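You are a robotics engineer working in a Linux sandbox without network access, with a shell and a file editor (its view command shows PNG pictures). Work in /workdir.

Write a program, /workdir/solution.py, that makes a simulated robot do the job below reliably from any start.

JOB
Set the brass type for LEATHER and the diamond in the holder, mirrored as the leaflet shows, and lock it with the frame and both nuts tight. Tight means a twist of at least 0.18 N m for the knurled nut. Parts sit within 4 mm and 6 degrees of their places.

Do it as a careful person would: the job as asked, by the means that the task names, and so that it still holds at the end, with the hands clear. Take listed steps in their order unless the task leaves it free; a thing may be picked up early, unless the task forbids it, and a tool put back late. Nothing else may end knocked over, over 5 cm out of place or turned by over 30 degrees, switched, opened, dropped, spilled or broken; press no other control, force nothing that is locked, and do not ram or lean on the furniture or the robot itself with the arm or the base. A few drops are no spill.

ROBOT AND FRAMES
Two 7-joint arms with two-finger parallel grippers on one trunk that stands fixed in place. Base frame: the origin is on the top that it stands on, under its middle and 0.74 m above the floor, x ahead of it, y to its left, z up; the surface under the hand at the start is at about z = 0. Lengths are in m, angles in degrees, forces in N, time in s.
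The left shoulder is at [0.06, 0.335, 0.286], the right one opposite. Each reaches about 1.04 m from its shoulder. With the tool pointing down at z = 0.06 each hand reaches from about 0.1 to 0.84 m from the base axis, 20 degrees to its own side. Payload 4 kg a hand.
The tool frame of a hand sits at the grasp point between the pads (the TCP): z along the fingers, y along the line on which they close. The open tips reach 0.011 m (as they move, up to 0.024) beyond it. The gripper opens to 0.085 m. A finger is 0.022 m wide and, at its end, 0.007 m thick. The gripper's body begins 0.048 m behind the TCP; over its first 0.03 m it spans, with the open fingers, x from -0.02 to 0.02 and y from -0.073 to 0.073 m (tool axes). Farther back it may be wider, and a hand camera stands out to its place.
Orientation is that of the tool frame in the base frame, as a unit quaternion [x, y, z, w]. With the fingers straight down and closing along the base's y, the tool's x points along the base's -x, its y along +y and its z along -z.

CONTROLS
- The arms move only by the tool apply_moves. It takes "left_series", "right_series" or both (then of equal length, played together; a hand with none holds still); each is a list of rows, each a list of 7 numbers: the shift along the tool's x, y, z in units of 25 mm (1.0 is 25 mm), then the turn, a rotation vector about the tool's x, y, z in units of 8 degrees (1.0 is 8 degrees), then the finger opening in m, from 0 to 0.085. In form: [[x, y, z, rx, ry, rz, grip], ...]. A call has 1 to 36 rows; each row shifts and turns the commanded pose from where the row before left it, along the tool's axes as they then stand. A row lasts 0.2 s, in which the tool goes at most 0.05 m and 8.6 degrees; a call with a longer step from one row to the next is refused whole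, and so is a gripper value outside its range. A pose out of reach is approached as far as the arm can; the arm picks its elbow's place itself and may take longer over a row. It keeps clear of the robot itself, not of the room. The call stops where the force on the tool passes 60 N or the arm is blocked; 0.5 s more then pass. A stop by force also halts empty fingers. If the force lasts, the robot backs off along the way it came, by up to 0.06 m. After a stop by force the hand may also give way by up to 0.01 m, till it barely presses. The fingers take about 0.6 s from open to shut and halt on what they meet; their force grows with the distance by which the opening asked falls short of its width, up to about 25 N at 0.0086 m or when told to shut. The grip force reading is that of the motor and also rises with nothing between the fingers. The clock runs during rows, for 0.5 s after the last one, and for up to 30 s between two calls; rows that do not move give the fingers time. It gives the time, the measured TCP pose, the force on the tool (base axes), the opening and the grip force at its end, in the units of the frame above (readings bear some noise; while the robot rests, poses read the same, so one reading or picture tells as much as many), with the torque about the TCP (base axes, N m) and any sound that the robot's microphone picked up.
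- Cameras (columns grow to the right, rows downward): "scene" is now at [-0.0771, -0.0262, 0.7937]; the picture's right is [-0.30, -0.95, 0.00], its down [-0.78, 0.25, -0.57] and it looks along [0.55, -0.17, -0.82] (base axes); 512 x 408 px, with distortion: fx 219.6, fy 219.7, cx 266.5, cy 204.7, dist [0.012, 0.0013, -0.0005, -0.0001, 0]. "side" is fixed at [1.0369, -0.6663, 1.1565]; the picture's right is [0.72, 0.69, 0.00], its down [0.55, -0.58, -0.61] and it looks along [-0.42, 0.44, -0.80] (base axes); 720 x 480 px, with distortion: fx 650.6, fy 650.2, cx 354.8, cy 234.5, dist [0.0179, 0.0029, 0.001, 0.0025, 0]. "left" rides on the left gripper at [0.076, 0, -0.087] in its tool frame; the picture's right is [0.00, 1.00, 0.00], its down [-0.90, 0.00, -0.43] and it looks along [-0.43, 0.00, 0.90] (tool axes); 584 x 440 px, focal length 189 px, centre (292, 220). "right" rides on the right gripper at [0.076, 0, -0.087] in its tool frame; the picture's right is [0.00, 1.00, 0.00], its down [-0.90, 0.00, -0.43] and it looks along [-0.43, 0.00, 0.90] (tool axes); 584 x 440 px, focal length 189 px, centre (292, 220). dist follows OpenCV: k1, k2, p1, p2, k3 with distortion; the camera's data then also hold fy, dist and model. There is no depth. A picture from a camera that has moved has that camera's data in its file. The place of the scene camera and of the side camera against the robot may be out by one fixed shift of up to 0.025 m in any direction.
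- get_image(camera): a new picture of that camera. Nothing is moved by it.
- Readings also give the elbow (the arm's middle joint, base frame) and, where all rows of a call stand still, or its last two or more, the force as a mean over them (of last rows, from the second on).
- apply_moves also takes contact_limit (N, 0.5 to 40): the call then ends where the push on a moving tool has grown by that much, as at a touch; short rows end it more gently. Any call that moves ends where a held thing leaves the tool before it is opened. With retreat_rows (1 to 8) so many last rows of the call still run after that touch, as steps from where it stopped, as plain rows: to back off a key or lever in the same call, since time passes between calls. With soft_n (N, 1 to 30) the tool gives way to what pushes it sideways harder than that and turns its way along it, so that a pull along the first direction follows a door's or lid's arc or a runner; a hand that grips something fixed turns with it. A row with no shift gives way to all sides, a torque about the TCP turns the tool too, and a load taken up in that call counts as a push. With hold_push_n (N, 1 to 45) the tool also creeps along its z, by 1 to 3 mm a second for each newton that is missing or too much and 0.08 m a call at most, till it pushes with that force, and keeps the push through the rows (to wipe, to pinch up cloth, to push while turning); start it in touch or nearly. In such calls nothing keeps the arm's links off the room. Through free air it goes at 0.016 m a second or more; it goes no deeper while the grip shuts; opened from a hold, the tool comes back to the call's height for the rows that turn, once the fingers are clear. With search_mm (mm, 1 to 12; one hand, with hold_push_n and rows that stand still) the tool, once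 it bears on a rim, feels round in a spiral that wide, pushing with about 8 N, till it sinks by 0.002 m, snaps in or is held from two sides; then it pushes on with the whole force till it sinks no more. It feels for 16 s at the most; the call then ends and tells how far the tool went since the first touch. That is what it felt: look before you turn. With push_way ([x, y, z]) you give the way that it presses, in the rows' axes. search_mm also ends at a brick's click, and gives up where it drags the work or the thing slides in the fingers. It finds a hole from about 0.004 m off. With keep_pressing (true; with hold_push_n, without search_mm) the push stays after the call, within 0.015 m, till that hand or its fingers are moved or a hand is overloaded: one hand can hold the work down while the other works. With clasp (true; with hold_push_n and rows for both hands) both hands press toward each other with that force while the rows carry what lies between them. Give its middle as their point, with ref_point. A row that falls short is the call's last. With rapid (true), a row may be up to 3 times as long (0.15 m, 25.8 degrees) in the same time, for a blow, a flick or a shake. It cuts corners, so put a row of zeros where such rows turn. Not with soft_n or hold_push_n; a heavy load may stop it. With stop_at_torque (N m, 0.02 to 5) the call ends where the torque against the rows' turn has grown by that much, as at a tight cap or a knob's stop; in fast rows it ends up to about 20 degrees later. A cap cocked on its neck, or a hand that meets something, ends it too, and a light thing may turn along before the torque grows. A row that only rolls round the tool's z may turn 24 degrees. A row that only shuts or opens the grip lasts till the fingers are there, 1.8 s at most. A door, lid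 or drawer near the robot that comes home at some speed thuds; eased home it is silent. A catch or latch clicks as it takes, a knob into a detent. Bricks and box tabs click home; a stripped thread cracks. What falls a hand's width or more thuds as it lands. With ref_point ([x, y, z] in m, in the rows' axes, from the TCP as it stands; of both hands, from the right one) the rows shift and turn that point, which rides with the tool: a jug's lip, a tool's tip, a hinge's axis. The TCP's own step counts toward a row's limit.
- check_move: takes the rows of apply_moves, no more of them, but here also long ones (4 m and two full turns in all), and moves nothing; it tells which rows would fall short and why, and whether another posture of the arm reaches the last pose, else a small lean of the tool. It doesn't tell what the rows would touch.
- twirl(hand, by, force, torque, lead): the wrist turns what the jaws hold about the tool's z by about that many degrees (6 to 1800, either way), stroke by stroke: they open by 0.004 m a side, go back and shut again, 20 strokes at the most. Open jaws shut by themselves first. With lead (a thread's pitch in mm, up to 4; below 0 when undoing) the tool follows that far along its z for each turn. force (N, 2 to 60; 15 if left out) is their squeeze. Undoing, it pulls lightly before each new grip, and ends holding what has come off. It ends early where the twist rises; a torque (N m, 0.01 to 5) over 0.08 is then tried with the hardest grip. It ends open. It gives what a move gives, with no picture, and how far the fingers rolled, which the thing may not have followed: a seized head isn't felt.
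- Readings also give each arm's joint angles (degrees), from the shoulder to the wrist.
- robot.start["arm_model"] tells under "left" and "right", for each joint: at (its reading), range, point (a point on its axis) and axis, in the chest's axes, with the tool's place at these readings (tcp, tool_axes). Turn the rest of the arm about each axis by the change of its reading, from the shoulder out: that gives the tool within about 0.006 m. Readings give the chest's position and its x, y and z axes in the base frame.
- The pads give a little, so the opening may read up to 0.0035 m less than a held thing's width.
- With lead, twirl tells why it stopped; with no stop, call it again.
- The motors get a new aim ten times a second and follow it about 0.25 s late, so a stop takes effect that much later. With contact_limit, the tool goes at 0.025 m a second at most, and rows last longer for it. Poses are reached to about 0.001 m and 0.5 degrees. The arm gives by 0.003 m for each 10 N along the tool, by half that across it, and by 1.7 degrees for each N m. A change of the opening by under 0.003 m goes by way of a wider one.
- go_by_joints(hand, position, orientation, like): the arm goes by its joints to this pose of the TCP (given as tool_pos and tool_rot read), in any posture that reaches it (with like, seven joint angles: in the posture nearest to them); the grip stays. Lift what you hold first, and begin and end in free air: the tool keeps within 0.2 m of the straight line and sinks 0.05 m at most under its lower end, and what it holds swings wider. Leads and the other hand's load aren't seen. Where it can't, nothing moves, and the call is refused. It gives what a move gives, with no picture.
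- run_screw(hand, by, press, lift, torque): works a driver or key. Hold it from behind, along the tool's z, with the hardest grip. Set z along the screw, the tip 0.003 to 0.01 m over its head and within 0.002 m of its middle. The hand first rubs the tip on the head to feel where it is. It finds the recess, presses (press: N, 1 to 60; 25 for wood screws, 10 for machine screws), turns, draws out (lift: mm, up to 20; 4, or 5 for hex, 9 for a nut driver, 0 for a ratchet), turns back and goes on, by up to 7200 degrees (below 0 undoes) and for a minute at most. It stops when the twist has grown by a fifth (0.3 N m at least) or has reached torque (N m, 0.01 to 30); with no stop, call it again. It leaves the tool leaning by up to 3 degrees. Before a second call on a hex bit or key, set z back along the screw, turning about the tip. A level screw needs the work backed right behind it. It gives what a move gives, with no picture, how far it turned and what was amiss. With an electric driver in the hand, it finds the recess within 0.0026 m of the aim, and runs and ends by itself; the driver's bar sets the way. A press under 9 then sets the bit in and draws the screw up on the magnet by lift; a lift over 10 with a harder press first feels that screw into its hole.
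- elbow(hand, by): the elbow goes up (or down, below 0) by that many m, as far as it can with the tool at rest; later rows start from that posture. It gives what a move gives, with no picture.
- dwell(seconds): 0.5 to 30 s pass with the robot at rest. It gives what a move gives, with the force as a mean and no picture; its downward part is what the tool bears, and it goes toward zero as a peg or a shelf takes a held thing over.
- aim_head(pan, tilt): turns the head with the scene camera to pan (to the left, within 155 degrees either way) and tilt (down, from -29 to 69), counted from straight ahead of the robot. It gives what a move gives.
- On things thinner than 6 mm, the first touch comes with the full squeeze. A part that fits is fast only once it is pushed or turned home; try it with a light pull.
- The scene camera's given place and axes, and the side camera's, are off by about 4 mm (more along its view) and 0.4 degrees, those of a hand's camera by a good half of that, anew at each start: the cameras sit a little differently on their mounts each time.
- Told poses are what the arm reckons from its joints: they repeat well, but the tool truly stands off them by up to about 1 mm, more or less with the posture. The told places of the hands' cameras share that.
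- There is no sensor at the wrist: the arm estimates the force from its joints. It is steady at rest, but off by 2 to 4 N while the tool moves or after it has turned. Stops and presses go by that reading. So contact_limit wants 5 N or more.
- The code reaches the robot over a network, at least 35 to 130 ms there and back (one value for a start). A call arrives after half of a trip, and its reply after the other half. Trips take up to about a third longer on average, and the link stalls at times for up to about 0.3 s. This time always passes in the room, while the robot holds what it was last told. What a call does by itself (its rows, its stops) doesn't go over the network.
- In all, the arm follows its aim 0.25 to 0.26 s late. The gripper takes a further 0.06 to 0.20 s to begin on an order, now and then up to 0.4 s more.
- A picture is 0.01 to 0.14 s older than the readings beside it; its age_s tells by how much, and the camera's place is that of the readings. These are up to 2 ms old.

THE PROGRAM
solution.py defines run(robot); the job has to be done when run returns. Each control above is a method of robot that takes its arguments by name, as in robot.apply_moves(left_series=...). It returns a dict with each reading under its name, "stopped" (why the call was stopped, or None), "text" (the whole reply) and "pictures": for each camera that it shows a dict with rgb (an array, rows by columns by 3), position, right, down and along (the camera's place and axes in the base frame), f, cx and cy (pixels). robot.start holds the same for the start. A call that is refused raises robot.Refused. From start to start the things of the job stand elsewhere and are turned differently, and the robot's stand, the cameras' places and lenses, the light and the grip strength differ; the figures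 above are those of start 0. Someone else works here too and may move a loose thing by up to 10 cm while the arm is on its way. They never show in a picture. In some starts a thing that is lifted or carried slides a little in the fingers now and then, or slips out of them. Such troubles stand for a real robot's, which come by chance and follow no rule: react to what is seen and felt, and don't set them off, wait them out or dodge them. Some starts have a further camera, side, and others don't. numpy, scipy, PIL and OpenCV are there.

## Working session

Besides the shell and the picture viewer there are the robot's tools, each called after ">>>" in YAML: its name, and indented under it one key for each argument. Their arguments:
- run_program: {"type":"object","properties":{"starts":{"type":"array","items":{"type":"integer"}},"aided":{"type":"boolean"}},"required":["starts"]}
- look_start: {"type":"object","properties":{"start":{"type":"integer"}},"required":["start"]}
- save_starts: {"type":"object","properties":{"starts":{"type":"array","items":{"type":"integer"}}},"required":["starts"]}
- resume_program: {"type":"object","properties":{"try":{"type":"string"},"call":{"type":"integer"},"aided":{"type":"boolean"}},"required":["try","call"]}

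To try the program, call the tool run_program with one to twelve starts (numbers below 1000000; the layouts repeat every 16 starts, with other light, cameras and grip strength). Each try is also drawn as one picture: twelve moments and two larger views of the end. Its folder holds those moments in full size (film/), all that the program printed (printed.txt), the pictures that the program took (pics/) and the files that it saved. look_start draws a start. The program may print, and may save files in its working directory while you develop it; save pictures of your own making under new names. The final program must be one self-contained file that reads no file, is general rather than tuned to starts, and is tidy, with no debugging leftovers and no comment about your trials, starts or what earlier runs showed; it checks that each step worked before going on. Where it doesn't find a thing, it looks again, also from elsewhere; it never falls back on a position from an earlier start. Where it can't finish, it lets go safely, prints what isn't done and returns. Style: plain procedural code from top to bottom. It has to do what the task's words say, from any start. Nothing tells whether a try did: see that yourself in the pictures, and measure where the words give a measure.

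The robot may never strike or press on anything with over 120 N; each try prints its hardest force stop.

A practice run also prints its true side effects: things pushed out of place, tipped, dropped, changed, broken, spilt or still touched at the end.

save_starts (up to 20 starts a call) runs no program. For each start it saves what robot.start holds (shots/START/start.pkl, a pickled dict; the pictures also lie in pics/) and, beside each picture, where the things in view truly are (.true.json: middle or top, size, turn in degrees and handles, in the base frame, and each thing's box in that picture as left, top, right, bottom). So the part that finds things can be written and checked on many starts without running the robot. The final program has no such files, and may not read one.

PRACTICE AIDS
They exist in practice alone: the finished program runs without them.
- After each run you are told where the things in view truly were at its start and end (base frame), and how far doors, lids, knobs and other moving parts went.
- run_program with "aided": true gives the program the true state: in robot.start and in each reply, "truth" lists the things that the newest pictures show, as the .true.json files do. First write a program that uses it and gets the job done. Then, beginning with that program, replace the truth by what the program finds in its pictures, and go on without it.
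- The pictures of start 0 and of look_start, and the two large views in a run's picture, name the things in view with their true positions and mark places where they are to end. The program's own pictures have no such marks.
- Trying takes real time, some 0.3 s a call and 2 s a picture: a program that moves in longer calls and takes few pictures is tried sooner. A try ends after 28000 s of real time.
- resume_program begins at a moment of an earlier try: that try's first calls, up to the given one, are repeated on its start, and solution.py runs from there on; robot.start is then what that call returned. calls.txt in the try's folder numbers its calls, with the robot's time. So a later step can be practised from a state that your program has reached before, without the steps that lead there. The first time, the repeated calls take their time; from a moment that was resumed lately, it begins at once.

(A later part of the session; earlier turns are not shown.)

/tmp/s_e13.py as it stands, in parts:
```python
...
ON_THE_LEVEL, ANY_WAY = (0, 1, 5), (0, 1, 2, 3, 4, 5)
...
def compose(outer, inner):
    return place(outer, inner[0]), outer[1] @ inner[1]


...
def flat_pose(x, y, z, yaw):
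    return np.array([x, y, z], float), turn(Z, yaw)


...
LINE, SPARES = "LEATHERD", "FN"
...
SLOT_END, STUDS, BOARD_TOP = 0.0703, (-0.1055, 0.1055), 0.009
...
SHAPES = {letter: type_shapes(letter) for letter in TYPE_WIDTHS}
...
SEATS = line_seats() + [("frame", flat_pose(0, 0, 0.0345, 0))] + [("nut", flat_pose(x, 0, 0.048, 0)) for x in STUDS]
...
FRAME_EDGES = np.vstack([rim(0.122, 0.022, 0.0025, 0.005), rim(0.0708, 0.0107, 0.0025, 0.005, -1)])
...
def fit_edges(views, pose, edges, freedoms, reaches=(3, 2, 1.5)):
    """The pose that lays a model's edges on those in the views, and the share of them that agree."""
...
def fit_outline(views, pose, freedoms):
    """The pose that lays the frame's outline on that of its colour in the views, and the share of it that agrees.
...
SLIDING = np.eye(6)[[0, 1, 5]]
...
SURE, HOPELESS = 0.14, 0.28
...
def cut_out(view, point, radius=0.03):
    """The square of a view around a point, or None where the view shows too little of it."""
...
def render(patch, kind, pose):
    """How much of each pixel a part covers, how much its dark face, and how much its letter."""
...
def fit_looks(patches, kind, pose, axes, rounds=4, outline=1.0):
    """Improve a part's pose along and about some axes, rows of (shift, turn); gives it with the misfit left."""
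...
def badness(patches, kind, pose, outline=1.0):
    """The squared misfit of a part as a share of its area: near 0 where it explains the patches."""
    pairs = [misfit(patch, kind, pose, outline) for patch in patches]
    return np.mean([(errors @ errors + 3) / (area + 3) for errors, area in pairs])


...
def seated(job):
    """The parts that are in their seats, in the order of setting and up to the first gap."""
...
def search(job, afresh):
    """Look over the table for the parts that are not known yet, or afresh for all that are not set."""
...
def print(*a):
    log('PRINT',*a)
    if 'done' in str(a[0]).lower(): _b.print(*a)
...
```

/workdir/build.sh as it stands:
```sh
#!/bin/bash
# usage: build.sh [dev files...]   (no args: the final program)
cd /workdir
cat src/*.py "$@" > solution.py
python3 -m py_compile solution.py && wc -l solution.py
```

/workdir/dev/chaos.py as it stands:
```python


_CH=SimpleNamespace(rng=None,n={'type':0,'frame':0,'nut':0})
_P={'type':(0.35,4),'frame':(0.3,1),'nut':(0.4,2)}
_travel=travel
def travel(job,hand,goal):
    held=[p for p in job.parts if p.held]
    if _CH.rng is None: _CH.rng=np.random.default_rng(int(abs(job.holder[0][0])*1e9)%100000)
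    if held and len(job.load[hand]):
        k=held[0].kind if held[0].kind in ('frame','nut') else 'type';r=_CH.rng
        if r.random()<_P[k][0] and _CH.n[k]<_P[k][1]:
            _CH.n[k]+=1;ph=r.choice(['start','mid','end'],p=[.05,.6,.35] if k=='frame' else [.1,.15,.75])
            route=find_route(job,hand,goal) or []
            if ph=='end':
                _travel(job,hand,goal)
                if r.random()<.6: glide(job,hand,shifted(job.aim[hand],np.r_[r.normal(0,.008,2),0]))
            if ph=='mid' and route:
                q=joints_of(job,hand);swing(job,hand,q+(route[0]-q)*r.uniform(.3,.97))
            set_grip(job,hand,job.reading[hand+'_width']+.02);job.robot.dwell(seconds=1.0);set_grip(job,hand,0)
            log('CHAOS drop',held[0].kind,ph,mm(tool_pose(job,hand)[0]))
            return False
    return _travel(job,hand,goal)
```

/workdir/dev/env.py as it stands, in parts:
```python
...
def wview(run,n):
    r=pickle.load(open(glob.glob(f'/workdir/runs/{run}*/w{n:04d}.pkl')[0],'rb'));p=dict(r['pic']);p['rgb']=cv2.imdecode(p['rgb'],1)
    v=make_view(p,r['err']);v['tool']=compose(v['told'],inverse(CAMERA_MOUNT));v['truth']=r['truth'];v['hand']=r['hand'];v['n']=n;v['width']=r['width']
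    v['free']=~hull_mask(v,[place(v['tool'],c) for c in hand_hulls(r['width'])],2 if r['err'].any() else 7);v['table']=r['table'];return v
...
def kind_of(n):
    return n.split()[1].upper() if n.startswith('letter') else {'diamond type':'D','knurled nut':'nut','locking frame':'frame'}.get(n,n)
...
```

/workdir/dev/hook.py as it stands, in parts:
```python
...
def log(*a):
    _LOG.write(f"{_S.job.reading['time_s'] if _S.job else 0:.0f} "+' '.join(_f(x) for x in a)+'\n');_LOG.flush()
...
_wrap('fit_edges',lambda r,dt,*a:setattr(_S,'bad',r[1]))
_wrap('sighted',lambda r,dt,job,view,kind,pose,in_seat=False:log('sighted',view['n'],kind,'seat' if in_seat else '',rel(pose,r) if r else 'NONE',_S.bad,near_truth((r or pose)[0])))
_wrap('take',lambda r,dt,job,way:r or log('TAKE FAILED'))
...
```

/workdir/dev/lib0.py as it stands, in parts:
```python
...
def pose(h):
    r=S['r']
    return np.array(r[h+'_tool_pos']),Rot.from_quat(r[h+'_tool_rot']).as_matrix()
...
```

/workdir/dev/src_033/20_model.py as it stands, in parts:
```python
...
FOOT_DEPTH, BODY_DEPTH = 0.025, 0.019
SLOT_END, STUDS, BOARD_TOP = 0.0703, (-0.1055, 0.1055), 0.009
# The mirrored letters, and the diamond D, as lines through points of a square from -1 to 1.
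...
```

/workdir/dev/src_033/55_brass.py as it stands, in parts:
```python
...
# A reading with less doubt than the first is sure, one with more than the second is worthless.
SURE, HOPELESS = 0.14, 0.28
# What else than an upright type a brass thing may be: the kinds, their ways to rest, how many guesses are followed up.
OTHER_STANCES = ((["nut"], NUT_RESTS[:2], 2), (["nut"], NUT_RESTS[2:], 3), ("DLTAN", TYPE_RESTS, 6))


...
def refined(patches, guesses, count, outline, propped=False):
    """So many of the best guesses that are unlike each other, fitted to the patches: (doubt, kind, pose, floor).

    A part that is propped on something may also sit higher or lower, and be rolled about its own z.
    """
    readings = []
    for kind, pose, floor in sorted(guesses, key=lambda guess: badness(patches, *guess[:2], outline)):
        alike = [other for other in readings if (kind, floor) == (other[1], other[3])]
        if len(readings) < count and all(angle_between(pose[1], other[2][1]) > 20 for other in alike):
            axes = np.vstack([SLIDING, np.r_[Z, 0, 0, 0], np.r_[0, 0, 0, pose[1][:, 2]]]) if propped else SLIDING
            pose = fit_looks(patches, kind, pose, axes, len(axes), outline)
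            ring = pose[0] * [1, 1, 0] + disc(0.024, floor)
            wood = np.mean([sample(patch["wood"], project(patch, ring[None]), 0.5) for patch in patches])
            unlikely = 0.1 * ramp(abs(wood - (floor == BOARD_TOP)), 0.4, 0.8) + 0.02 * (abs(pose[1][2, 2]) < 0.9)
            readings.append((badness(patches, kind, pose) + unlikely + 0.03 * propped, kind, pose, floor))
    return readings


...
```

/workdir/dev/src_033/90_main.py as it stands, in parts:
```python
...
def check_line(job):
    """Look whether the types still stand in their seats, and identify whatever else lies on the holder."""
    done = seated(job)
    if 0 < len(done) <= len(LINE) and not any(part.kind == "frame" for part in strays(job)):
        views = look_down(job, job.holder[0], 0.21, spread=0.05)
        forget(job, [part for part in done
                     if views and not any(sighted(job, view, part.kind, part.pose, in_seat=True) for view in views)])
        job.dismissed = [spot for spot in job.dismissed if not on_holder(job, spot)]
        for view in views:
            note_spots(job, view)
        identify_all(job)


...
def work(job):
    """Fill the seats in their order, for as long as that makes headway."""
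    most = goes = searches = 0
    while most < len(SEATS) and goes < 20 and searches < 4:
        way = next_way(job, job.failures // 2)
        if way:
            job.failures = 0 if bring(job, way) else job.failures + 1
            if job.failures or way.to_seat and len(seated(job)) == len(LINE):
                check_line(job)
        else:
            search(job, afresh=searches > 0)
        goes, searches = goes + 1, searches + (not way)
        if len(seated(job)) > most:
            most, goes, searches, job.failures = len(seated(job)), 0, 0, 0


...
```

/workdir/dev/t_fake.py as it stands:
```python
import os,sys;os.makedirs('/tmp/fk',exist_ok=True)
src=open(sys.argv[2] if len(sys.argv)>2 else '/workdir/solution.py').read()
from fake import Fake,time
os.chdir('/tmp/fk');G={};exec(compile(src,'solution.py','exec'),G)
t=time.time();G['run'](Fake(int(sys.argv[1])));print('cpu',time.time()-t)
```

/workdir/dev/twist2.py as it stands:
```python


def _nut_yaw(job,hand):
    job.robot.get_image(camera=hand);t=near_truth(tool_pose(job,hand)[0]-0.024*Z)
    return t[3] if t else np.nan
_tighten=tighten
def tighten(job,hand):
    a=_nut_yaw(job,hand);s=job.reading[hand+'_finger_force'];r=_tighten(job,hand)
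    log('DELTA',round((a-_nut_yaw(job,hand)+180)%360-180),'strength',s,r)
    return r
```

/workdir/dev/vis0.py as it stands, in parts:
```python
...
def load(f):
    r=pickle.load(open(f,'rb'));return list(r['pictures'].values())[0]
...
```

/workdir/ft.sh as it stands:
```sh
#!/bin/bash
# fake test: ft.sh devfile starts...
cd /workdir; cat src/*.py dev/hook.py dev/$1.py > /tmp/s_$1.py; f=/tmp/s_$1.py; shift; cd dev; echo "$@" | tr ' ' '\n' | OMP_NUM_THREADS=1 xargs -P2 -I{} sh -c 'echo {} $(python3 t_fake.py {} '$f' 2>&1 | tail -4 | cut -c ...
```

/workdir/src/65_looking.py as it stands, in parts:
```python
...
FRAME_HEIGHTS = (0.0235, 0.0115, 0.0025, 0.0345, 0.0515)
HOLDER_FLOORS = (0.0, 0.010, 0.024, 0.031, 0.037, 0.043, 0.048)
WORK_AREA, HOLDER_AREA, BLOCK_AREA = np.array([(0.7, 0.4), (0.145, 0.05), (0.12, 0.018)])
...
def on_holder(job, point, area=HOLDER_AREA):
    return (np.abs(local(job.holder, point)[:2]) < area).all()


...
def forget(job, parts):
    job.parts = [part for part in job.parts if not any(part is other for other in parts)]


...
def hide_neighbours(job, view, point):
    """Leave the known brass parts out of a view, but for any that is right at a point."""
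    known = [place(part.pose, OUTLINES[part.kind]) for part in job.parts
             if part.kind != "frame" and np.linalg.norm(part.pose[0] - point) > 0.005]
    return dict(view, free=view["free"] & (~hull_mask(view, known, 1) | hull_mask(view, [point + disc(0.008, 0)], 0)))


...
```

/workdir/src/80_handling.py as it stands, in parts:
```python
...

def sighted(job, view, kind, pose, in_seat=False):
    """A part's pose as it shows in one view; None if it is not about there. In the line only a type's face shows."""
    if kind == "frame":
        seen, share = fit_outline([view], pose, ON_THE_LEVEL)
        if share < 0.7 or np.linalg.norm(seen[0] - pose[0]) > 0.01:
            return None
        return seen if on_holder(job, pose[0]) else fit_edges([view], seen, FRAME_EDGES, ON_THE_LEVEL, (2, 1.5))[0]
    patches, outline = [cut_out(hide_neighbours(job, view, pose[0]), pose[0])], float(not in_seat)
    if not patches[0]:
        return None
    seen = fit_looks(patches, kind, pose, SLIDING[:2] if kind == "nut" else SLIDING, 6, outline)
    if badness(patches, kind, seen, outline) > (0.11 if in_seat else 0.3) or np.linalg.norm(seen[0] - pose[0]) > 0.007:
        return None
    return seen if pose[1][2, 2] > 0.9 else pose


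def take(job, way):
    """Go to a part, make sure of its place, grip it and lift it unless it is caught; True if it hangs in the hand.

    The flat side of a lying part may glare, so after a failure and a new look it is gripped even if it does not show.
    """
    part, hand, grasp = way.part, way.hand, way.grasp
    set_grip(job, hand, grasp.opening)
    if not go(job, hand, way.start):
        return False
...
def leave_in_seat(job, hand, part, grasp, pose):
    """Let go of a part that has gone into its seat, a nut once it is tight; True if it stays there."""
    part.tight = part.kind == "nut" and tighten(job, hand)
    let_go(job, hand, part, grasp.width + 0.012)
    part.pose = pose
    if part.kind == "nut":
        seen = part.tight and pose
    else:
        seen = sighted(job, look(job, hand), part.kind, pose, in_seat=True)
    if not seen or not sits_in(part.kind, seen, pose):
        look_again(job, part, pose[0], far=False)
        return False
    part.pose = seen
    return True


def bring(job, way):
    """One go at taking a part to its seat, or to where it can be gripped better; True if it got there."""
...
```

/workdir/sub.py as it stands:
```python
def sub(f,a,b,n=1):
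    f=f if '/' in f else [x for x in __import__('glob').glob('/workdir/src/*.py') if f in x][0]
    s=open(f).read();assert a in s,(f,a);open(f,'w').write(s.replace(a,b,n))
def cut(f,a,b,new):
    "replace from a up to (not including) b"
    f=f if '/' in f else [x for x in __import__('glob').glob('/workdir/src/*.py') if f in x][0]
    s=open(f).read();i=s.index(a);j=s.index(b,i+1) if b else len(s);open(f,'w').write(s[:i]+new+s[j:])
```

```bash
cd /workdir; cp -r src dev/src_037; python3 - <<'E'
from sub import *
cut('80_handling','def sighted(','def take(','''def sighted(job, view, kind, pose):
    """A part's pose as it shows in one view; None if it is not about there.

    Of a type that stands on the holder only the face counts, as the outline runs into those of its neighbours.
    """
    if kind == "frame":
        seen, share = fit_outline([view], pose, ON_THE_LEVEL)
        if share < 0.7 or np.linalg.norm(seen[0] - pose[0]) > 0.01:
            return None
        return seen if on_holder(job, pose[0]) else fit_edges([view], seen, FRAME_EDGES, ON_THE_LEVEL, (2, 1.5))[0]
    patch = cut_out(hide_neighbours(job, view, pose[0]), pose[0])
    if not patch:
        return None
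    in_line = kind != "nut" and pose[1][2, 2] > 0.95 and on_holder(job, pose[0], BLOCK_AREA)
    outline, limit = (0.0, 0.11) if in_line else (1.0, 0.3)
    seen = fit_looks([patch], kind, pose, SLIDING[:2] if kind == "nut" else SLIDING, 6, outline)
    cover = render(patch, kind, seen)[0] * patch["free"]
    brassy = (cover * patch["brass"]).sum() > LEAST_BRASS * cover.sum()
    if not brassy or badness([patch], kind, seen, outline) > limit or np.linalg.norm(seen[0] - pose[0]) > 0.007:
        return None
    return seen if pose[1][2, 2] > 0.9 else pose


''')
sub('80_handling',', pose, in_seat=True)',', pose)')
sub('90_main','''        forget(job, [part for part in done
                     if views and not any(sighted(job, view, part.kind, part.pose, in_seat=True) for view in views)])
''','''        forget(job, [part for part in done
                     if views and not any(sighted(job, view, part.kind, part.pose) for view in views)])
''')
sub('55_brass','''SURE, HOPELESS = 0.14, 0.28
''','''SURE, HOPELESS = 0.14, 0.28
# The least share of a part that shows the colour of brass.
LEAST_BRASS = 0.12
''')
sub('90_main','goes < 20','goes < 45')
sub('90_main','''            job.failures = 0 if bring(job, way) else job.failures + 1
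            if job.failures or way.to_seat and len(seated(job)) == len(LINE):
''','''            clearing = on_holder(job, way.part.pose[0])
            job.failures = 0 if bring(job, way) else job.failures + 1
            if job.failures or clearing or way.to_seat and len(seated(job)) == len(LINE):
''')
sub('/workdir/dev/hook.py',"lambda r,dt,job,view,kind,pose,in_seat=False:log('sighted',view['n'],kind,'seat' if in_seat else '',","lambda r,dt,job,view,kind,pose:log('sighted',view['n'],kind,'seat' if on_holder(job,pose[0],BLOCK_AREA) else '',")
E
cat dev/env.py; ls runs | sed 's/_start.*//' | uniq -c | tr '\n' ' '; grep -h "sighted.*seat" runs/037_start141/log.txt | head -5
```

```text
import sys,glob,pickle,os,time
sys.path.insert(0,'/workdir');sys.path.insert(0,'/workdir/dev')
from PIL import Image
for _f in sorted(glob.glob('/workdir/src/*.py')): exec(compile(open(_f).read(),_f,'exec'))
np.set_printoptions(precision=3,suppress=True,linewidth=170)
def pic(f):
    r=pickle.load(open(f,'rb'));return list(r['pictures'].values())[0]
def start_views(s):
    st=pickle.load(open(f'/workdir/shots/{s}/start.pkl','rb'));V={}
    for k,p in st['pictures'].items():
        v=make_view(p)
        if k in HANDS:
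            tool=np.array(st[k+'_tool_pos']),Rotation.from_quat(st[k+'_tool_rot']).as_matrix()
            v['free']=~hull_mask(v,[place(tool,c) for c in hand_hulls(0.085)],7)
        v['table']=table_colour(v,table_colour(v));V[k]=v
    return st,V
def save(im,f='/tmp/m0.png'): Image.fromarray(np.clip(im,0,255).astype(np.uint8)).save(f)
def grid(ims,n):
    ims=list(ims)+[np.zeros_like(ims[0])]*(-len(ims)%n)
    return np.vstack([np.hstack(ims[i:i+n]) for i in range(0,len(ims),n)])
ERR0=np.array([2.21,.71,-1.65,-0.025,.225,.04])
def ortho(v,pose,w,h,res):
    u=(np.arange(w)-(w-1)/2)*res;t=-(np.arange(h)-(h-1)/2)*res
    P=place(pose,np.stack(np.meshgrid(u,t,[0.]),-1)[:,:,0]);uv=project(v,P).astype(np.float32)
    return cv2.remap(v['rgb'],uv[...,0],uv[...,1],cv2.INTER_CUBIC)

def hview(f,err=np.zeros(6),w=0.085):
    r=pickle.load(open(f,'rb'));k,p=list(r['pictures'].items())[0];v=make_view(p,err)
    if 'reading' in r: w=r['reading'][k+'_width'];v['reading']=r['reading']
    v['tool']=compose(v['told'],inverse(CAMERA_MOUNT))
    v['free']=~hull_mask(v,[place(v['tool'],c) for c in hand_hulls(w)],6 if not np.any(err) else 2)
    v['table']=table_colour(v,table_colour(v));return v
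def dots(v,pix,k=2,im=None,col=(255,0,0)):
    if im is None: im=cv2.resize(v['rgb'],None,fx=k,fy=k,interpolation=cv2.INTER_CUBIC)
    for u,w in (np.asarray(pix).reshape(-1,2)+.5)*k:
        if 0<=u<im.shape[1] and 0<=w<im.shape[0]: im[int(w),int(u)]=col
    return im
def rview(f,width=None):
    r=pickle.load(open(f,'rb'));k,p=list(r['pictures'].items())[0];v=make_view(p,r['err']);v['reading']=r['reading'];v['truth']=r.get('truth');v['hand']=k
    v['tool']=compose(v['told'],inverse(CAMERA_MOUNT))
    v['free']=~hull_mask(v,[place(v['tool'],c) for c in hand_hulls(width or r['reading'][k+'_width'])],2)
    v['table']=table_colour(v,table_colour(v));return v
def crop(v,x0=252,x1=332,y0=215,y1=305,k=3): return cv2.resize(v['rgb'][y0:y1,x0:x1][::-1,::-1],None,fx=k,fy=k,interpolation=cv2.INTER_CUBIC)
def wview(run,n):
    r=pickle.load(open(glob.glob(f'/workdir/runs/{run}*/w{n:04d}.pkl')[0],'rb'));p=dict(r['pic']);p['rgb']=cv2.imdecode(p['rgb'],1)
    v=make_view(p,r['err']);v['tool']=compose(v['told'],inverse(CAMERA_MOUNT));v['truth']=r['truth'];v['hand']=r['hand'];v['n']=n;v['width']=r['width']
    v['free']=~hull_mask(v,[place(v['tool'],c) for c in hand_hulls(r['width'])],2 if r['err'].any() else 7);v['table']=r['table'];return v
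def zoom(v,p,r=0.03,n=160,img=None):
    c=project(v,np.array(p));s=np.abs(project(v,np.array(p)+r*np.eye(3))-c).max()
    M=np.array([[2*s/n,0,c[0]-s],[0,2*s/n,c[1]-s]]);return cv2.warpAffine(v['rgb'] if img is None else img,M,(n,n),flags=cv2.INTER_CUBIC|cv2.WARP_INVERSE_MAP)[::-1,::-1]
import re
def cases(runs):
    out=[]
    for f in sorted(sum([glob.glob(f'/workdir/runs/{r}*/log.txt') for r in runs],[])):
        run=f.split('/')[-2]
        for l in open(f):
            m=re.match(r'\d+ recognise \(([\d ]+)()\) \[(\S+) (\S+) (\S+)\]',l)
            if m:
                V=[wview(run,int(n)) for n in m[1].split()];p=np.array([float(m[i]) for i in (3,4,5)])/1000
                T=[t for v in V for t in v['truth'] if 'centre' in t and kind_of(t['name']) in SHAPES and np.linalg.norm(t['centre'][:2]-p[:2])<0.025]
                out.append((run,V,p,T[0] if T else None))
    return out
def kind_of(n):
    return n.split()[1].upper() if n.startswith('letter') else {'diamond type':'D','knurled nut':'nut','locking frame':'frame'}.get(n,n)
def frame_cases(runs):
    out=[]
    for f in sorted(sum([glob.glob(f'/workdir/runs/{r}*/log.txt') for r in runs],[])):
        run=f.split('/')[-2]
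        for l in open(f):
            if ' holder [' in l:
                h=re.search(r'holder \[(\S+) (\S+) \S+\] (\S+)',l);H=flat_pose(float(h[1])/1000,float(h[2])/1000,0,float(h[3]))
            m=re.match(r'\d+ fit_frame \(([\d ]+)\) \((\S+) (\S+) (\S+)\)',l)
            if m: out.append((run,[int(n) for n in m[1].split()],[float(m[i]) for i in (2,3,4)],H))
    return out
def frame_truth(V):
    T=[t for v in V for t in v['truth'] if t['name']=='locking frame']
    return T[0] if T else None
      1 002       1 003       1 004       1 005       4 006       2 007       1 009       1 010       1 011       1 012       1 013       1 014       1 015       8 016       8 017       1 018       1 019       1 020      10 021       8 022      10 023      12 024       1 025       1 026       1 027       1 028       1 029      12 030      12 031      12 032      12 033       6 034       1 035       1 036      12 037 259 sighted 152 L seat [-1 0.8 0 0 0 -0.6] 0.0205 (L off [1 -0.8 0] 0 0)
299 sighted 180 L seat [1.2 -0.8 0 0 0 0.6] 0.0122 (L off [-0.2 0 0] 0 0)
349 sighted 213 L seat NONE 0.29 (L off [1 -0.8 0] 0 0)
349 sighted 215 L seat [0.5 -0.2 0 0 0 0.2] 0.0121 (L off [0.5 -0.6 0] 0 0)
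443 sighted 272 L seat NONE 0.109 (L off [1 -0.8 0] 0 0)
```

```bash
cd /workdir/dev; cat > t_sight.py <<'E'
exec(open('env.py').read())
from multiprocessing import Pool
def one(f):
    run=f.split('/')[-2];out=[];L=open(f).read().split('\n')
    for i,l in enumerate(L):
        if ' holder [' in l:
            h=re.search(r'holder \[(\S+) (\S+) \S+\] (\S+)',l);H=flat_pose(float(h[1])/1000,float(h[2])/1000,0,float(h[3]))
        m=re.match(r'\d+ sighted (\d+) (\S+) (seat)? ',l)
        if not m or m[2]=='frame': continue
        try: v=wview(run,int(m[1]))
        except IndexError: continue
        kind=m[2];T=[t for t in v['truth'] if 'centre' in t and kind_of(t['name']) in SHAPES]
        if not T: continue
        parts=[SimpleNamespace(kind=kind_of(t['name']),pose=flat_pose(*t['centre'],t['yaw']),tilt=t.get('tilt') or 0) for t in T]
        job=SimpleNamespace(holder=H,parts=parts)
        if m[3]:
            poses=[compose(H,s) for k,s in SEATS if k==kind]
        else:
            tip=v['tool'][0]+0.06*v['tool'][1][:,2]
            p=min(parts,key=lambda p:np.linalg.norm(p.pose[0][:2]-tip[:2]))
            if p.tilt>5 or p.kind!=kind or np.linalg.norm(p.pose[0][:2]-tip[:2])>.03: continue
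            poses=[p.pose]
        for pose in poses:
            near=[p for p in parts if np.linalg.norm(p.pose[0]-pose[0])<0.004 and p.kind==kind and p.tilt<5]
            empty=all(np.linalg.norm(p.pose[0]-pose[0])>0.014 for p in parts)
            if not near and not (empty and len(poses)==1): continue
            patch=cut_out(hide_neighbours(job,v,pose[0]),pose[0])
            if not patch: continue
            line=kind!='nut' and on_holder(job,pose[0],BLOCK_AREA);o=0.0 if line else 1.0
            s=fit_looks([patch],kind,pose,SLIDING[:2] if kind=='nut' else SLIDING,6,o);c=render(patch,kind,s)[0]*patch['free']
            out.append((run,int(m[1]),kind,bool(line),bool(near),badness([patch],kind,s,o),np.linalg.norm(s[0]-pose[0]),(c*patch['brass']).sum()/c.sum()))
    return out
F=sorted(sum([glob.glob(f'/workdir/runs/{r}*/log.txt') for r in sys.argv[1:]],[]))
with Pool(2) as P: R=sum(P.map(one,F),[])
pickle.dump(R,open('/tmp/sight.pkl','wb'))
for line in (True,False):
  for pos in (True,False):
    A=[r for r in R if r[3]==line and r[4]==pos]
    ok=[r for r in A if r[5]<(.11 if line else .3) and r[6]<.007]
    print('line',line,'true',pos,len(A),'pass',len(ok),'share',np.percentile([r[7] for r in ok],[0,.5,1,5,50,95,100]) if ok else '')
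    if pos: print('   low',[(r[0][-3:],r[1],r[2],round(float(r[5]),3),round(float(r[7]),2)) for r in ok if r[7]<.14][:30])
    else: print('   ',[(r[0][-3:],r[1],r[2],round(float(r[5]),3),round(float(r[7]),2)) for r in ok][:30])
E
time python3 t_sight.py 030 031 033 037
```

```text
line True true True 1579 pass 1566 share [0.089 0.129 0.149 0.204 0.325 0.448 0.592]
   low [('t90', 424, 'E', 0.019, 0.13), ('t90', 424, 'H', 0.023, 0.1), ('t90', 424, 'E', 0.019, 0.13), ('t90', 452, 'E', 0.021, 0.13), ('t90', 452, 'H', 0.022, 0.12), ('t90', 452, 'E', 0.021, 0.13), ('127', 250, 'T', 0.059, 0.14), ('127', 383, 'E', 0.039, 0.09), ('127', 383, 'H', 0.033, 0.12), ('127', 383, 'E', 0.039, 0.09), ('141', 274, 'L', 0.017, 0.09), ('141', 373, 'L', 0.019, 0.13), ('144', 346, 'T', 0.042, 0.13)]
line True true False 19 pass 0 share 
    []
line False true True 695 pass 695 share [0.261 0.315 0.325 0.366 0.478 0.833 0.904]
   low []
line False true False 0 pass 0 share 
    []
real	0m59.859s
user	1m32.521s
sys	0m3.479s
```

```bash
cd /workdir; grep -n "0.0766" runs/037_start142/log.txt; python3 - <<'E'
import pickle
R=pickle.load(open('/tmp/sight.pkl','rb'))
print([(r[0][-3:],r[1],r[2],round(float(r[5]),3),round(float(r[6])*1000,1),round(float(r[7]),2)) for r in R if r[3] and not r[4]])
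E
```

```text
93:671 sighted 412 L seat [-3.1 -3 0 0 0 -1.9] 0.0766 (nut off [0.4 -85.9 -24] 141 0)
[('t91', 461, 'A', 0.569, 2.9, 0.02), ('t91', 463, 'A', 0.293, 3.1, 0.0), ('t91', 465, 'A', 0.426, 0.0, 0.0), ('110', 252, 'L', 0.405, 4.4, 0.0), ('133', 524, 'T', 0.28, 2.5, 0.0), ('133', 526, 'T', 0.278, 3.9, 0.0), ('133', 528, 'T', 0.391, 1.3, 0.0), ('133', 524, 'H', 0.085, 8.2, 0.0), ('133', 526, 'H', 0.08, 10.5, 0.0), ('133', 528, 'H', 0.371, 0.2, 0.0), ('142', 263, 'L', 0.153, 1.8, 0.0), ('142', 265, 'L', 0.197, 2.4, 0.0), ('142', 267, 'L', 0.724, 0.8, 0.0), ('142', 410, 'L', 0.198, 3.9, 0.0), ('142', 412, 'L', 0.216, 1.9, 0.0), ('142', 613, 'L', 0.279, 7.0, 0.01), ('142', 1006, 'T', 0.645, 5.0, 0.0), ('142', 1008, 'T', 0.45, 0.2, 0.0), ('142', 1010, 'T', 0.369, 2.5, 0.0)]
```

```bash
cd /workdir; python3 - <<'E'
from sub import *
sub('55_brass','LEAST_BRASS = 0.12','LEAST_BRASS = 0.08')
sub('55_brass','''            readings.append((badness(patches, kind, pose) + unlikely + 0.03 * propped, kind, pose, floor))
''','''            doubt = badness(patches, kind, pose)
            if floor == SLOT_FLOOR and not outline:
                doubt = min(doubt, 3 * badness(patches, kind, pose, 0.0))
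            readings.append((doubt + unlikely + 0.03 * propped, kind, pose, floor))
''')
sub('55_brass','''    A part that is propped on something may also sit higher or lower, and be rolled about its own z.
''','''    A part that is propped on something may also sit higher or lower, and be rolled about its own z.
    For a type that stands in the slot, a face that fits very well makes up for an outline that does not.
''')
sub('20_model','SLOT_END, STUDS, BOARD_TOP = 0.0703, (-0.1055, 0.1055), 0.009','SLOT_END, SLOT_FLOOR, STUDS, BOARD_TOP = 0.0703, 0.024, (-0.1055, 0.1055), 0.009')
sub('65_looking','HOLDER_FLOORS = (0.0, 0.010, 0.024, 0.031','HOLDER_FLOORS = (0.0, 0.010, SLOT_FLOOR, 0.031')
E
awk 'length>120' src/*.py; cd dev; sed -i 's/^    R=recognise(V,p,HOLDER_FLOORS\[2:\]);P=.*/    R=recognise(V,p,HOLDER_FLOORS[2:]);P=[x for x,_ in centred(V,p,False)[1]]/' t_slot.py; time python3 t_slot.py 030 031 037 | cut -c1-120
```

```text
030_95 483 truth E tilt 0 z0.036 | best E 0.092 fl0.024 up1.00 off1.3 | face 0.031 E 0.092 fl0.024 up1.00 off1.3
030_95 574 truth D tilt 0 z0.061 | best D 0.122 fl0.048 up1.00 off1.4 | face 0.082 D 0.122 fl0.048 up1.00 off1.4
030_97 498 truth D tilt 0 z0.061 | best D 0.176 fl0.048 up1.00 off1.6 | face 0.129 D 0.176 fl0.048 up1.00 off1.6
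031_100 473 truth L tilt 0 z0.044 | best L 0.195 fl0.031 up1.00 off2.3 | face 0.065 L 0.276 fl0.031 up1.00 off4.6
031_106 197 truth E tilt 0 z0.036 | best E 0.144 fl0.024 up1.00 off1.4 | face 0.048 E 0.144 fl0.024 up1.00 off1.4
031_106 439 truth R tilt 0 z0.036 | best R 0.188 fl0.024 up1.00 off1.1 | face 0.100 R 0.188 fl0.024 up1.00 off1.1
031_108 219 truth E tilt 0 z0.036 | best E 0.145 fl0.024 up1.00 off0.9 | face 0.051 E 0.145 fl0.024 up1.00 off0.9
031_110 190 truth E tilt 0 z0.036 | best E 0.176 fl0.024 up1.00 off1.6 | face 0.062 E 0.176 fl0.024 up1.00 off1.6
031_110 458 truth L tilt 0 z0.044 | best L 0.227 fl0.031 up1.00 off1.1 | face 0.077 L 0.323 fl0.031 up1.00 off5.9
037_142 888 truth H tilt 0 z0.036 | best H 0.119 fl0.024 up1.00 off0.9 | face 0.040 H 0.119 fl0.024 up1.00 off0.9
037_146 266 truth E tilt 0 z0.036 | best E 0.120 fl0.024 up1.00 off0.4 | face 0.040 E 0.120 fl0.024 up1.00 off0.4
037_146 521 truth D tilt 0 z0.061 | best D 0.139 fl0.048 up1.00 off1.0 | face 0.053 D 0.139 fl0.048 up1.00 off1.0
037_150 197 truth E tilt 0 z0.036 | best E 0.097 fl0.024 up1.00 off0.5 | face 0.032 E 0.097 fl0.024 up1.00 off0.5
030_91 351 truth T tilt 19 z0.04 | best T 0.109 fl0.024 up0.91 off1.6 | face 0.081 L 0.242 fl0.024 up1.00 off19.7
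030_91 373 truth T tilt 19 z0.04 | best T 0.111 fl0.024 up0.91 off1.2 | face 0.082 L 0.245 fl0.024 up1.00 off19.8
030_91 395 truth T tilt 19 z0.04 | best T 0.109 fl0.024 up0.91 off1.1 | face 0.078 L 0.234 fl0.024 up1.00 off19.8
031_102 395 truth T tilt 21 z0.04 | best T 0.150 fl0.024 up0.91 off1.4 | face 0.126 E 0.346 fl0.043 up1.00 off20.3
030_94 265 truth E tilt 23 z0.04 | best E 0.105 fl0.024 up0.92 off1.4 | face 0.135 E 0.396 fl0.031 up1.00 off13.9
030_95 346 truth E tilt 23 z0.04 | best E 0.143 fl0.024 up0.91 off3.0 | face 0.128 L 0.377 fl0.024 up1.00 off11.0
030_95 368 truth E tilt 23 z0.04 | best F 0.139 fl0.024 up0.91 off2.9 | face 0.109 F 0.326 fl0.024 up1.00 off11.7
030_95 390 truth E tilt 23 z0.04 | best E 0.132 fl0.024 up0.91 off3.3 | face 0.120 E 0.243 fl0.037 up1.00 off10.5
030_95 412 truth E tilt 23 z0.04 | best E 0.142 fl0.024 up0.91 off2.9 | face 0.126 R 0.332 fl0.037 up1.00 off12.5
030_95 434 truth E tilt 23 z0.04 | best E 0.159 fl0.024 up0.91 off2.0 | face 0.126 E 0.340 fl0.031 up1.00 off8.0
030_95 456 truth E tilt 23 z0.04 | best E 0.141 fl0.024 up0.91 off3.6 | face 0.120 L 0.361 fl0.024 up1.00 off11.0
031_109 348 truth E tilt 23 z0.04 | best E 0.181 fl0.024 up0.91 off0.5 | face 0.095 L 0.644 fl0.048 up1.00 off25.7
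037_148 346 truth T tilt 23 z0.04 | best T 0.116 fl0.024 up0.91 off2.8 | face 0.103 L 0.310 fl0.024 up1.00 off9.7
030_89 207 truth L tilt 24 z0.04 | best L 0.135 fl0.024 up0.91 off1.3 | face 0.130 F 0.390 fl0.024 up1.00 off11.1
030_89 253 truth L tilt 24 z0.04 | best L 0.158 fl0.024 up0.91 off1.7 | face 0.112 L 0.336 fl0.024 up1.00 off9.9
030_89 337 truth L tilt 24 z0.04 | best L 0.161 fl0.024 up0.91 off0.2 | face 0.119 L 0.330 fl0.024 up1.00 off9.6
030_89 384 truth L tilt 24 z0.04 | best L 0.161 fl0.024 up0.91 off1.9 | face 0.103 L 0.310 fl0.024 up1.00 off10.0
030_89 489 truth L tilt 24 z0.04 | best L 0.166 fl0.024 up0.91 off1.8 | face 0.120 L 0.361 fl0.024 up1.00 off10.6
030_94 205 truth E tilt 24 z0.04 | best E 0.170 fl0.024 up0.91 off3.1 | face 0.104 L 0.311 fl0.024 up1.00 off11.0
030_94 217 truth E tilt 24 z0.04 | best E 0.130 fl0.024 up0.91 off1.6 | face 0.102 F 0.305 fl0.024 up1.00 off13.5
030_88 202 truth L tilt 25 z0.04 | best L 0.115 fl0.024 up0.91 off1.1 | face 0.139 L 0.305 fl0.024 up1.00 off5.6
030_88 230 truth L tilt 25 z0.04 | best L 0.116 fl0.024 up0.91 off0.9 | face 0.133 L 0.307 fl0.024 up1.00 off5.5
030_88 338 truth L tilt 25 z0.04 | best L 0.117 fl0.024 up0.91 off1.0 | face 0.131 L 0.317 fl0.024 up1.00 off5.5
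030_88 436 truth L tilt 25 z0.04 | best L 0.113 fl0.024 up0.91 off0.9 | face 0.132 L 0.318 fl0.024 up1.00 off5.6
030_92 386 truth E tilt 25 z0.04 | best E 0.122 fl0.024 up0.91 off2.1 | face 0.078 E 0.499 fl0.031 up1.00 off14.6
030_92 432 truth E tilt 25 z0.04 | best E 0.117 fl0.024 up0.91 off2.1 | face 0.098 E 0.480 fl0.031 up1.00 off14.1
030_92 462 truth E tilt 25 z0.04 | best E 0.105 fl0.024 up0.91 off1.4 | face 0.140 T 0.360 fl0.024 up1.00 off7.3
037_144 222 truth E tilt 25 z0.04 | best E 0.141 fl0.024 up0.91 off0.9 | face 0.110 L 0.331 fl0.024 up1.00 off17.0
037_151 364 truth T tilt 25 z0.04 | best T 0.110 fl0.024 up0.91 off2.9 | face 0.119 L 0.357 fl0.024 up1.00 off9.2
030_92 290 truth E tilt 26 z0.04 | best E 0.124 fl0.024 up0.91 off2.3 | face 0.099 E 0.470 fl0.031 up1.00 off14.8
030_92 336 truth E tilt 26 z0.04 | best E 0.119 fl0.024 up0.91 off1.8 | face 0.086 E 0.512 fl0.031 up1.00 off14.8
037_141 365 truth T tilt 26 z0.04 | best T 0.122 fl0.024 up0.90 off2.0 | face 0.093 L 0.280 fl0.024 up1.00 off10.1
037_145 368 truth E tilt 26 z0.04 | best E 0.114 fl0.024 up0.90 off2.4 | face 0.085 L 0.254 fl0.024 up1.00 off9.8
037_147 200 truth E tilt 26 z0.04 | best E 0.174 fl0.024 up0.91 off0.5 | face 0.107 E 0.651 fl0.048 up1.00 off24.0
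030_92 237 truth E tilt 27 z0.04 | best E 0.163 fl0.031 up0.91 off2.6 | face 0.109 L 0.328 fl0.024 up1.00 off10.4
030_92 249 truth E tilt 27 z0.04 | best E 0.109 fl0.024 up0.91 off1.2 | face 0.094 F 0.281 fl0.024 up1.00 off12.4
031_107 238 truth E tilt 33 z0.041 | best E 0.142 fl0.024 up0.91 off1.9 | face 0.128 F 0.385 fl0.024 up1.00 off12.7
037_142 207 truth E tilt 36 z0.038 | best E 0.167 fl0.024 up0.91 off1.7 | face 0.096 E 0.287 fl0.024 up1.00 off9.6
030_87 228 truth E tilt 61 z0.037 | best D 0.173 fl0.024 up0.40 off1.2 | face 0.117 E 0.351 fl0.024 up1.00 off13.1
031_103 193 truth E tilt 80 z0.039 | best D 0.154 fl0.024 up0.39 off3.2 | face 0.159 E 0.476 fl0.024 up1.00 off13.6
037_150 347 truth D tilt 88 z0.043 | best D 0.146 fl0.024 up-1.00 off9.1 | face 0.148 E 0.448 fl0.031 up1.00 off8.6
037_150 409 truth D tilt 88 z0.043 | best D 0.235 fl0.024 up0.39 off4.6 | face 0.141 F 0.424 fl0.024 up1.00 off11.9
030_96 220 truth E tilt 90 z0.032 | best D 0.149 fl0.024 up0.00 off1.8 | face 0.181 E 0.424 fl0.024 up1.00 off8.3
030_97 207 truth E tilt 90 z0.032 | best D 0.146 fl0.024 up-0.17 off3.4 | face 0.181 F 0.523 fl0.024 up1.00 off14.3
031_104 351 truth T tilt 90 z0.041 | best T 0.176 fl0.024 up0.41 off3.8 | face 0.149 L 0.415 fl0.024 up1.00 off17.3
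031_104 357 truth T tilt 90 z0.041 | best D 0.140 fl0.037 up0.00 off2.7 | face 0.132 L 0.397 fl0.024 up1.00 off17.3
031_104 578 truth H tilt 90 z0.033 | best D 0.143 fl0.024 up-0.17 off2.6 | face 0.108 L 0.323 fl0.024 up1.00 off17.2
031_104 605 truth H tilt 90 z0.033 | best D 0.137 fl0.024 up-1.00 off2.2 | face 0.120 L 0.361 fl0.024 up1.00 off16.9
031_104 632 truth H tilt 90 z0.033 | best D 0.144 fl0.024 up-0.17 off2.7 | face 0.110 L 0.331 fl0.024 up1.00 off17.1
031_104 659 truth H tilt 90 z0.033 | best D 0.147 fl0.024 up-0.17 off2.8 | face 0.112 L 0.336 fl0.024 up1.00 off16.7
031_104 681 truth H tilt 90 z0.033 | best D 0.168 fl0.024 up-0.17 off2.8 | face 0.125 L 0.375 fl0.024 up1.00 off18.1
031_104 708 truth H tilt 90 z0.033 | best D 0.162 fl0.031 up0.00 off4.7 | face 0.166 E 0.404 fl0.024 up1.00 off17.6
031_109 429 truth R tilt 90 z0.035 | best T 0.092 fl0.024 up-0.17 off2.1 | face 0.153 F 0.459 fl0.024 up1.00 off13.0
031_99 217 truth E tilt 90 z0.032 | best L 0.164 fl0.024 up0.00 off1.1 | face 0.189 E 0.374 fl0.024 up1.00 off10.8
031_99 446 truth D tilt 90 z0.038 | best D 0.126 fl0.031 up0.00 off1.0 | face 0.128 E 0.357 fl0.037 up1.00 off14.8
037_142 329 truth E tilt 90 z0.032 | best L 0.128 fl0.024 up0.00 off2.7 | face 0.142 E 0.395 fl0.024 up1.00 off11.7
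037_150 512 truth D tilt 90 z0.038 | best D 0.133 fl0.024 up-0.17 off2.8 | face 0.146 E 0.722 fl0.048 up1.00 off27.8
037_151 213 truth E tilt 90 z0.032 | best L 0.223 fl0.024 up0.00 off2.1 | face 0.184 E 0.248 fl0.024 up1.00 off5.3
037_141 207 truth E tilt 93 z0.035 | best D 0.277 fl0.024 up0.73 off1.4 | face 0.141 R 0.650 fl0.048 up1.00 off31.1
030_87 490 truth T tilt 94 z0.036 | best L 0.072 fl0.024 up-0.17 off0.7 | face 0.100 L 0.301 fl0.024 up1.00 off15.9
030_87 517 truth T tilt 94 z0.036 | best T 0.106 fl0.024 up-0.17 off1.8 | face 0.137 E 0.389 fl0.024 up1.00 off17.0
030_87 544 truth T tilt 94 z0.036 | best T 0.095 fl0.024 up-0.17 off1.2 | face 0.123 F 0.368 fl0.024 up1.00 off16.3
030_87 571 truth T tilt 94 z0.036 | best T 0.088 fl0.024 up-0.17 off2.0 | face 0.124 F 0.373 fl0.024 up1.00 off16.9
030_87 598 truth T tilt 94 z0.036 | best D 0.134 fl0.031 up0.00 off1.5 | face 0.161 H 0.562 fl0.048 up1.00 off27.7
031_102 478 truth H tilt 94 z0.037 | best L 0.126 fl0.031 up0.00 off1.9 | face 0.146 F 0.421 fl0.024 up1.00 off11.0
031_105 209 truth L tilt 94 z0.035 | best L 0.155 fl0.024 up0.00 off3.5 | face 0.151 L 0.454 fl0.024 up1.00 off9.1
030_94 451 truth T tilt 95 z0.037 | best D 0.122 fl0.031 up0.00 off1.4 | face 0.159 L 0.442 fl0.024 up1.00 off10.2
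030_94 478 truth T tilt 95 z0.037 | best D 0.132 fl0.031 up0.00 off1.1 | face 0.119 L 0.358 fl0.024 up1.00 off9.6
031_102 511 truth H tilt 95 z0.037 | best D 0.101 fl0.031 up0.00 off0.7 | face 0.113 L 0.534 fl0.048 up1.00 off26.4
037_145 444 truth R tilt 100 z0.039 | best A 0.130 fl0.024 up-0.17 off3.8 | face 0.135 F 0.271 fl0.031 up1.00 off5.3
030_98 450 truth R tilt 102 z0.043 | best T 0.079 fl0.031 up-0.17 off0.8 | face 0.130 F 0.537 fl0.048 up1.00 off22.4
037_143 479 truth E tilt 102 z0.035 | best D 0.105 fl0.024 up-0.17 off1.2 | face 0.131 F 0.394 fl0.024 up1.00 off18.3
037_151 446 truth H tilt 102 z0.035 | best L 0.089 fl0.024 up-0.17 off1.0 | face 0.172 F 0.443 fl0.024 up1.00 off15.5
031_107 525 truth T tilt 111 z0.038 | best D 0.102 fl0.031 up0.00 off1.0 | face 0.101 L 0.303 fl0.024 up1.00 off9.4
030_98 221 truth E tilt 114 z0.036 | best D 0.112 fl0.024 up-0.38 off0.2 | face 0.186 R 0.423 fl0.024 up1.00 off7.2
031_101 455 truth A tilt 116 z0.038 | best T 0.131 fl0.024 up-0.38 off0.8 | face 0.157 E 0.246 fl0.031 up1.00 off5.3
037_152 468 truth H tilt 121 z0.037 | best L 0.137 fl0.024 up0.00 off5.7 | face 0.119 H 0.604 fl0.043 up1.00 off26.0
031_103 420 truth E tilt 123 z0.036 | best nut 0.126 fl0.024 up0.00 off3.2 | face 0.156 F 0.410 fl0.037 up1.00 off18.0
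037_148 422 truth H tilt 123 z0.037 | best D 0.108 fl0.024 up-0.37 off2.3 | face 0.133 L 0.377 fl0.037 up1.00 off13.6
037_152 211 truth L tilt 133 z0.038 | best D 0.189 fl0.024 up0.75 off3.1 | face 0.165 F 0.460 fl0.031 up1.00 off13.1
031_106 333 truth R tilt 141 z0.041 | best L 0.116 fl0.031 up-0.17 off6.0 | face 0.164 E 0.198 fl0.037 up1.00 off9.2
031_106 339 truth R tilt 141 z0.041 | best T 0.112 fl0.024 up-0.17 off6.4 | face 0.168 E 0.215 fl0.037 up1.00 off8.0
031_106 359 truth R tilt 141 z0.041 | best T 0.108 fl0.024 up-0.17 off6.5 | face 0.155 L 0.467 fl0.031 up1.00 off13.1
030_91 205 truth E tilt 180 z0.036 | best D 0.206 fl0.024 up-1.00 off1.3 | face 0.176 F 0.480 fl0.031 up1.00 off15.8
031_102 227 truth E tilt 180 z0.036 | best L 0.126 fl0.024 up-1.00 off1.3 | face 0.153 E 0.396 fl0.024 up1.00 off10.4
031_105 348 truth T tilt 180 z0.036 | best L 0.150 fl0.024 up-1.00 off2.0 | face 0.128 F 0.383 fl0.024 up1.00 off13.7
real	6m5.145s
user	11m43.781s
sys	0m9.956s
```

```bash
cd /workdir; diff -r dev/src_037 src; awk 'length>120' src/*.py; ls runs | tail -3
```

```text
diff -r dev/src_037/20_model.py src/20_model.py
11c11
< SLOT_END, STUDS, BOARD_TOP = 0.0703, (-0.1055, 0.1055), 0.009
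---
> SLOT_END, SLOT_FLOOR, STUDS, BOARD_TOP = 0.0703, 0.024, (-0.1055, 0.1055), 0.009
diff -r dev/src_037/55_brass.py src/55_brass.py
8a9,10
> # The least share of a part that shows the colour of brass.
> LEAST_BRASS = 0.08
170a173
>     For a type that stands in the slot, a face that fits very well makes up for an outline that does not.
181c184,187
<             readings.append((badness(patches, kind, pose) + unlikely + 0.03 * propped, kind, pose, floor))
---
>             doubt = badness(patches, kind, pose)
>             if floor == SLOT_FLOOR and not outline:
>                 doubt = min(doubt, 3 * badness(patches, kind, pose, 0.0))
>             readings.append((doubt + unlikely + 0.03 * propped, kind, pose, floor))
diff -r dev/src_037/65_looking.py src/65_looking.py
7c7
< HOLDER_FLOORS = (0.0, 0.010, 0.024, 0.031, 0.037, 0.043, 0.048)
---
> HOLDER_FLOORS = (0.0, 0.010, SLOT_FLOOR, 0.031, 0.037, 0.043, 0.048)
diff -r dev/src_037/80_handling.py src/80_handling.py
28,29c28,32
< def sighted(job, view, kind, pose, in_seat=False):
<     """A part's pose as it shows in one view; None if it is not about there. In the line only a type's face shows."""
---
> def sighted(job, view, kind, pose):
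>     """A part's pose as it shows in one view; None if it is not about there.
> 
>     Of a type that stands on the holder only the face counts, as the outline runs into those of its neighbours.
>     """
35,36c38,39
<     patches, outline = [cut_out(hide_neighbours(job, view, pose[0]), pose[0])], float(not in_seat)
<     if not patches[0]:
---
>     patch = cut_out(hide_neighbours(job, view, pose[0]), pose[0])
>     if not patch:
38,39c41,46
<     seen = fit_looks(patches, kind, pose, SLIDING[:2] if kind == "nut" else SLIDING, 6, outline)
<     if badness(patches, kind, seen, outline) > (0.11 if in_seat else 0.3) or np.linalg.norm(seen[0] - pose[0]) > 0.007:
---
>     in_line = kind != "nut" and pose[1][2, 2] > 0.95 and on_holder(job, pose[0], BLOCK_AREA)
>     outline, limit = (0.0, 0.11) if in_line else (1.0, 0.3)
>     seen = fit_looks([patch], kind, pose, SLIDING[:2] if kind == "nut" else SLIDING, 6, outline)
>     cover = render(patch, kind, seen)[0] * patch["free"]
>     brassy = (cover * patch["brass"]).sum() > LEAST_BRASS * cover.sum()
>     if not brassy or badness([patch], kind, seen, outline) > limit or np.linalg.norm(seen[0] - pose[0]) > 0.007:
198c205
<         seen = sighted(job, look(job, hand), part.kind, pose, in_seat=True)
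---
>         seen = sighted(job, look(job, hand), part.kind, pose)
diff -r dev/src_037/90_main.py src/90_main.py
83c83
<                      if views and not any(sighted(job, view, part.kind, part.pose, in_seat=True) for view in views)])
---
>                      if views and not any(sighted(job, view, part.kind, part.pose) for view in views)])
126c126
<     while most < len(SEATS) and goes < 20 and searches < 4:
---
>     while most < len(SEATS) and goes < 45 and searches < 4:
128a129
>             clearing = on_holder(job, way.part.pose[0])
130c131
<             if job.failures or way.to_seat and len(seated(job)) == len(LINE):
---
>             if job.failures or clearing or way.to_seat and len(seated(job)) == len(LINE):
037_start150
037_start151
037_start152
```

```bash
cd /workdir; ./build.sh dev/hook.py dev/chaos.py dev/twist2.py; ./ft.sh e13 0 2 2>&1 | tail -5 | cut -c1-200
```

```text
1885 solution.py
2 L:l E:r A:r^3 T:l H:r E:r R:r-25>r D:r frame:l50 nut:r nut:r cpu 12.716976404190063
0 L:r E:l^3 A:r T:r H:r E:r R:r D:r frame:l50 nut:l nut:r40>r cpu 13.701186895370483
```

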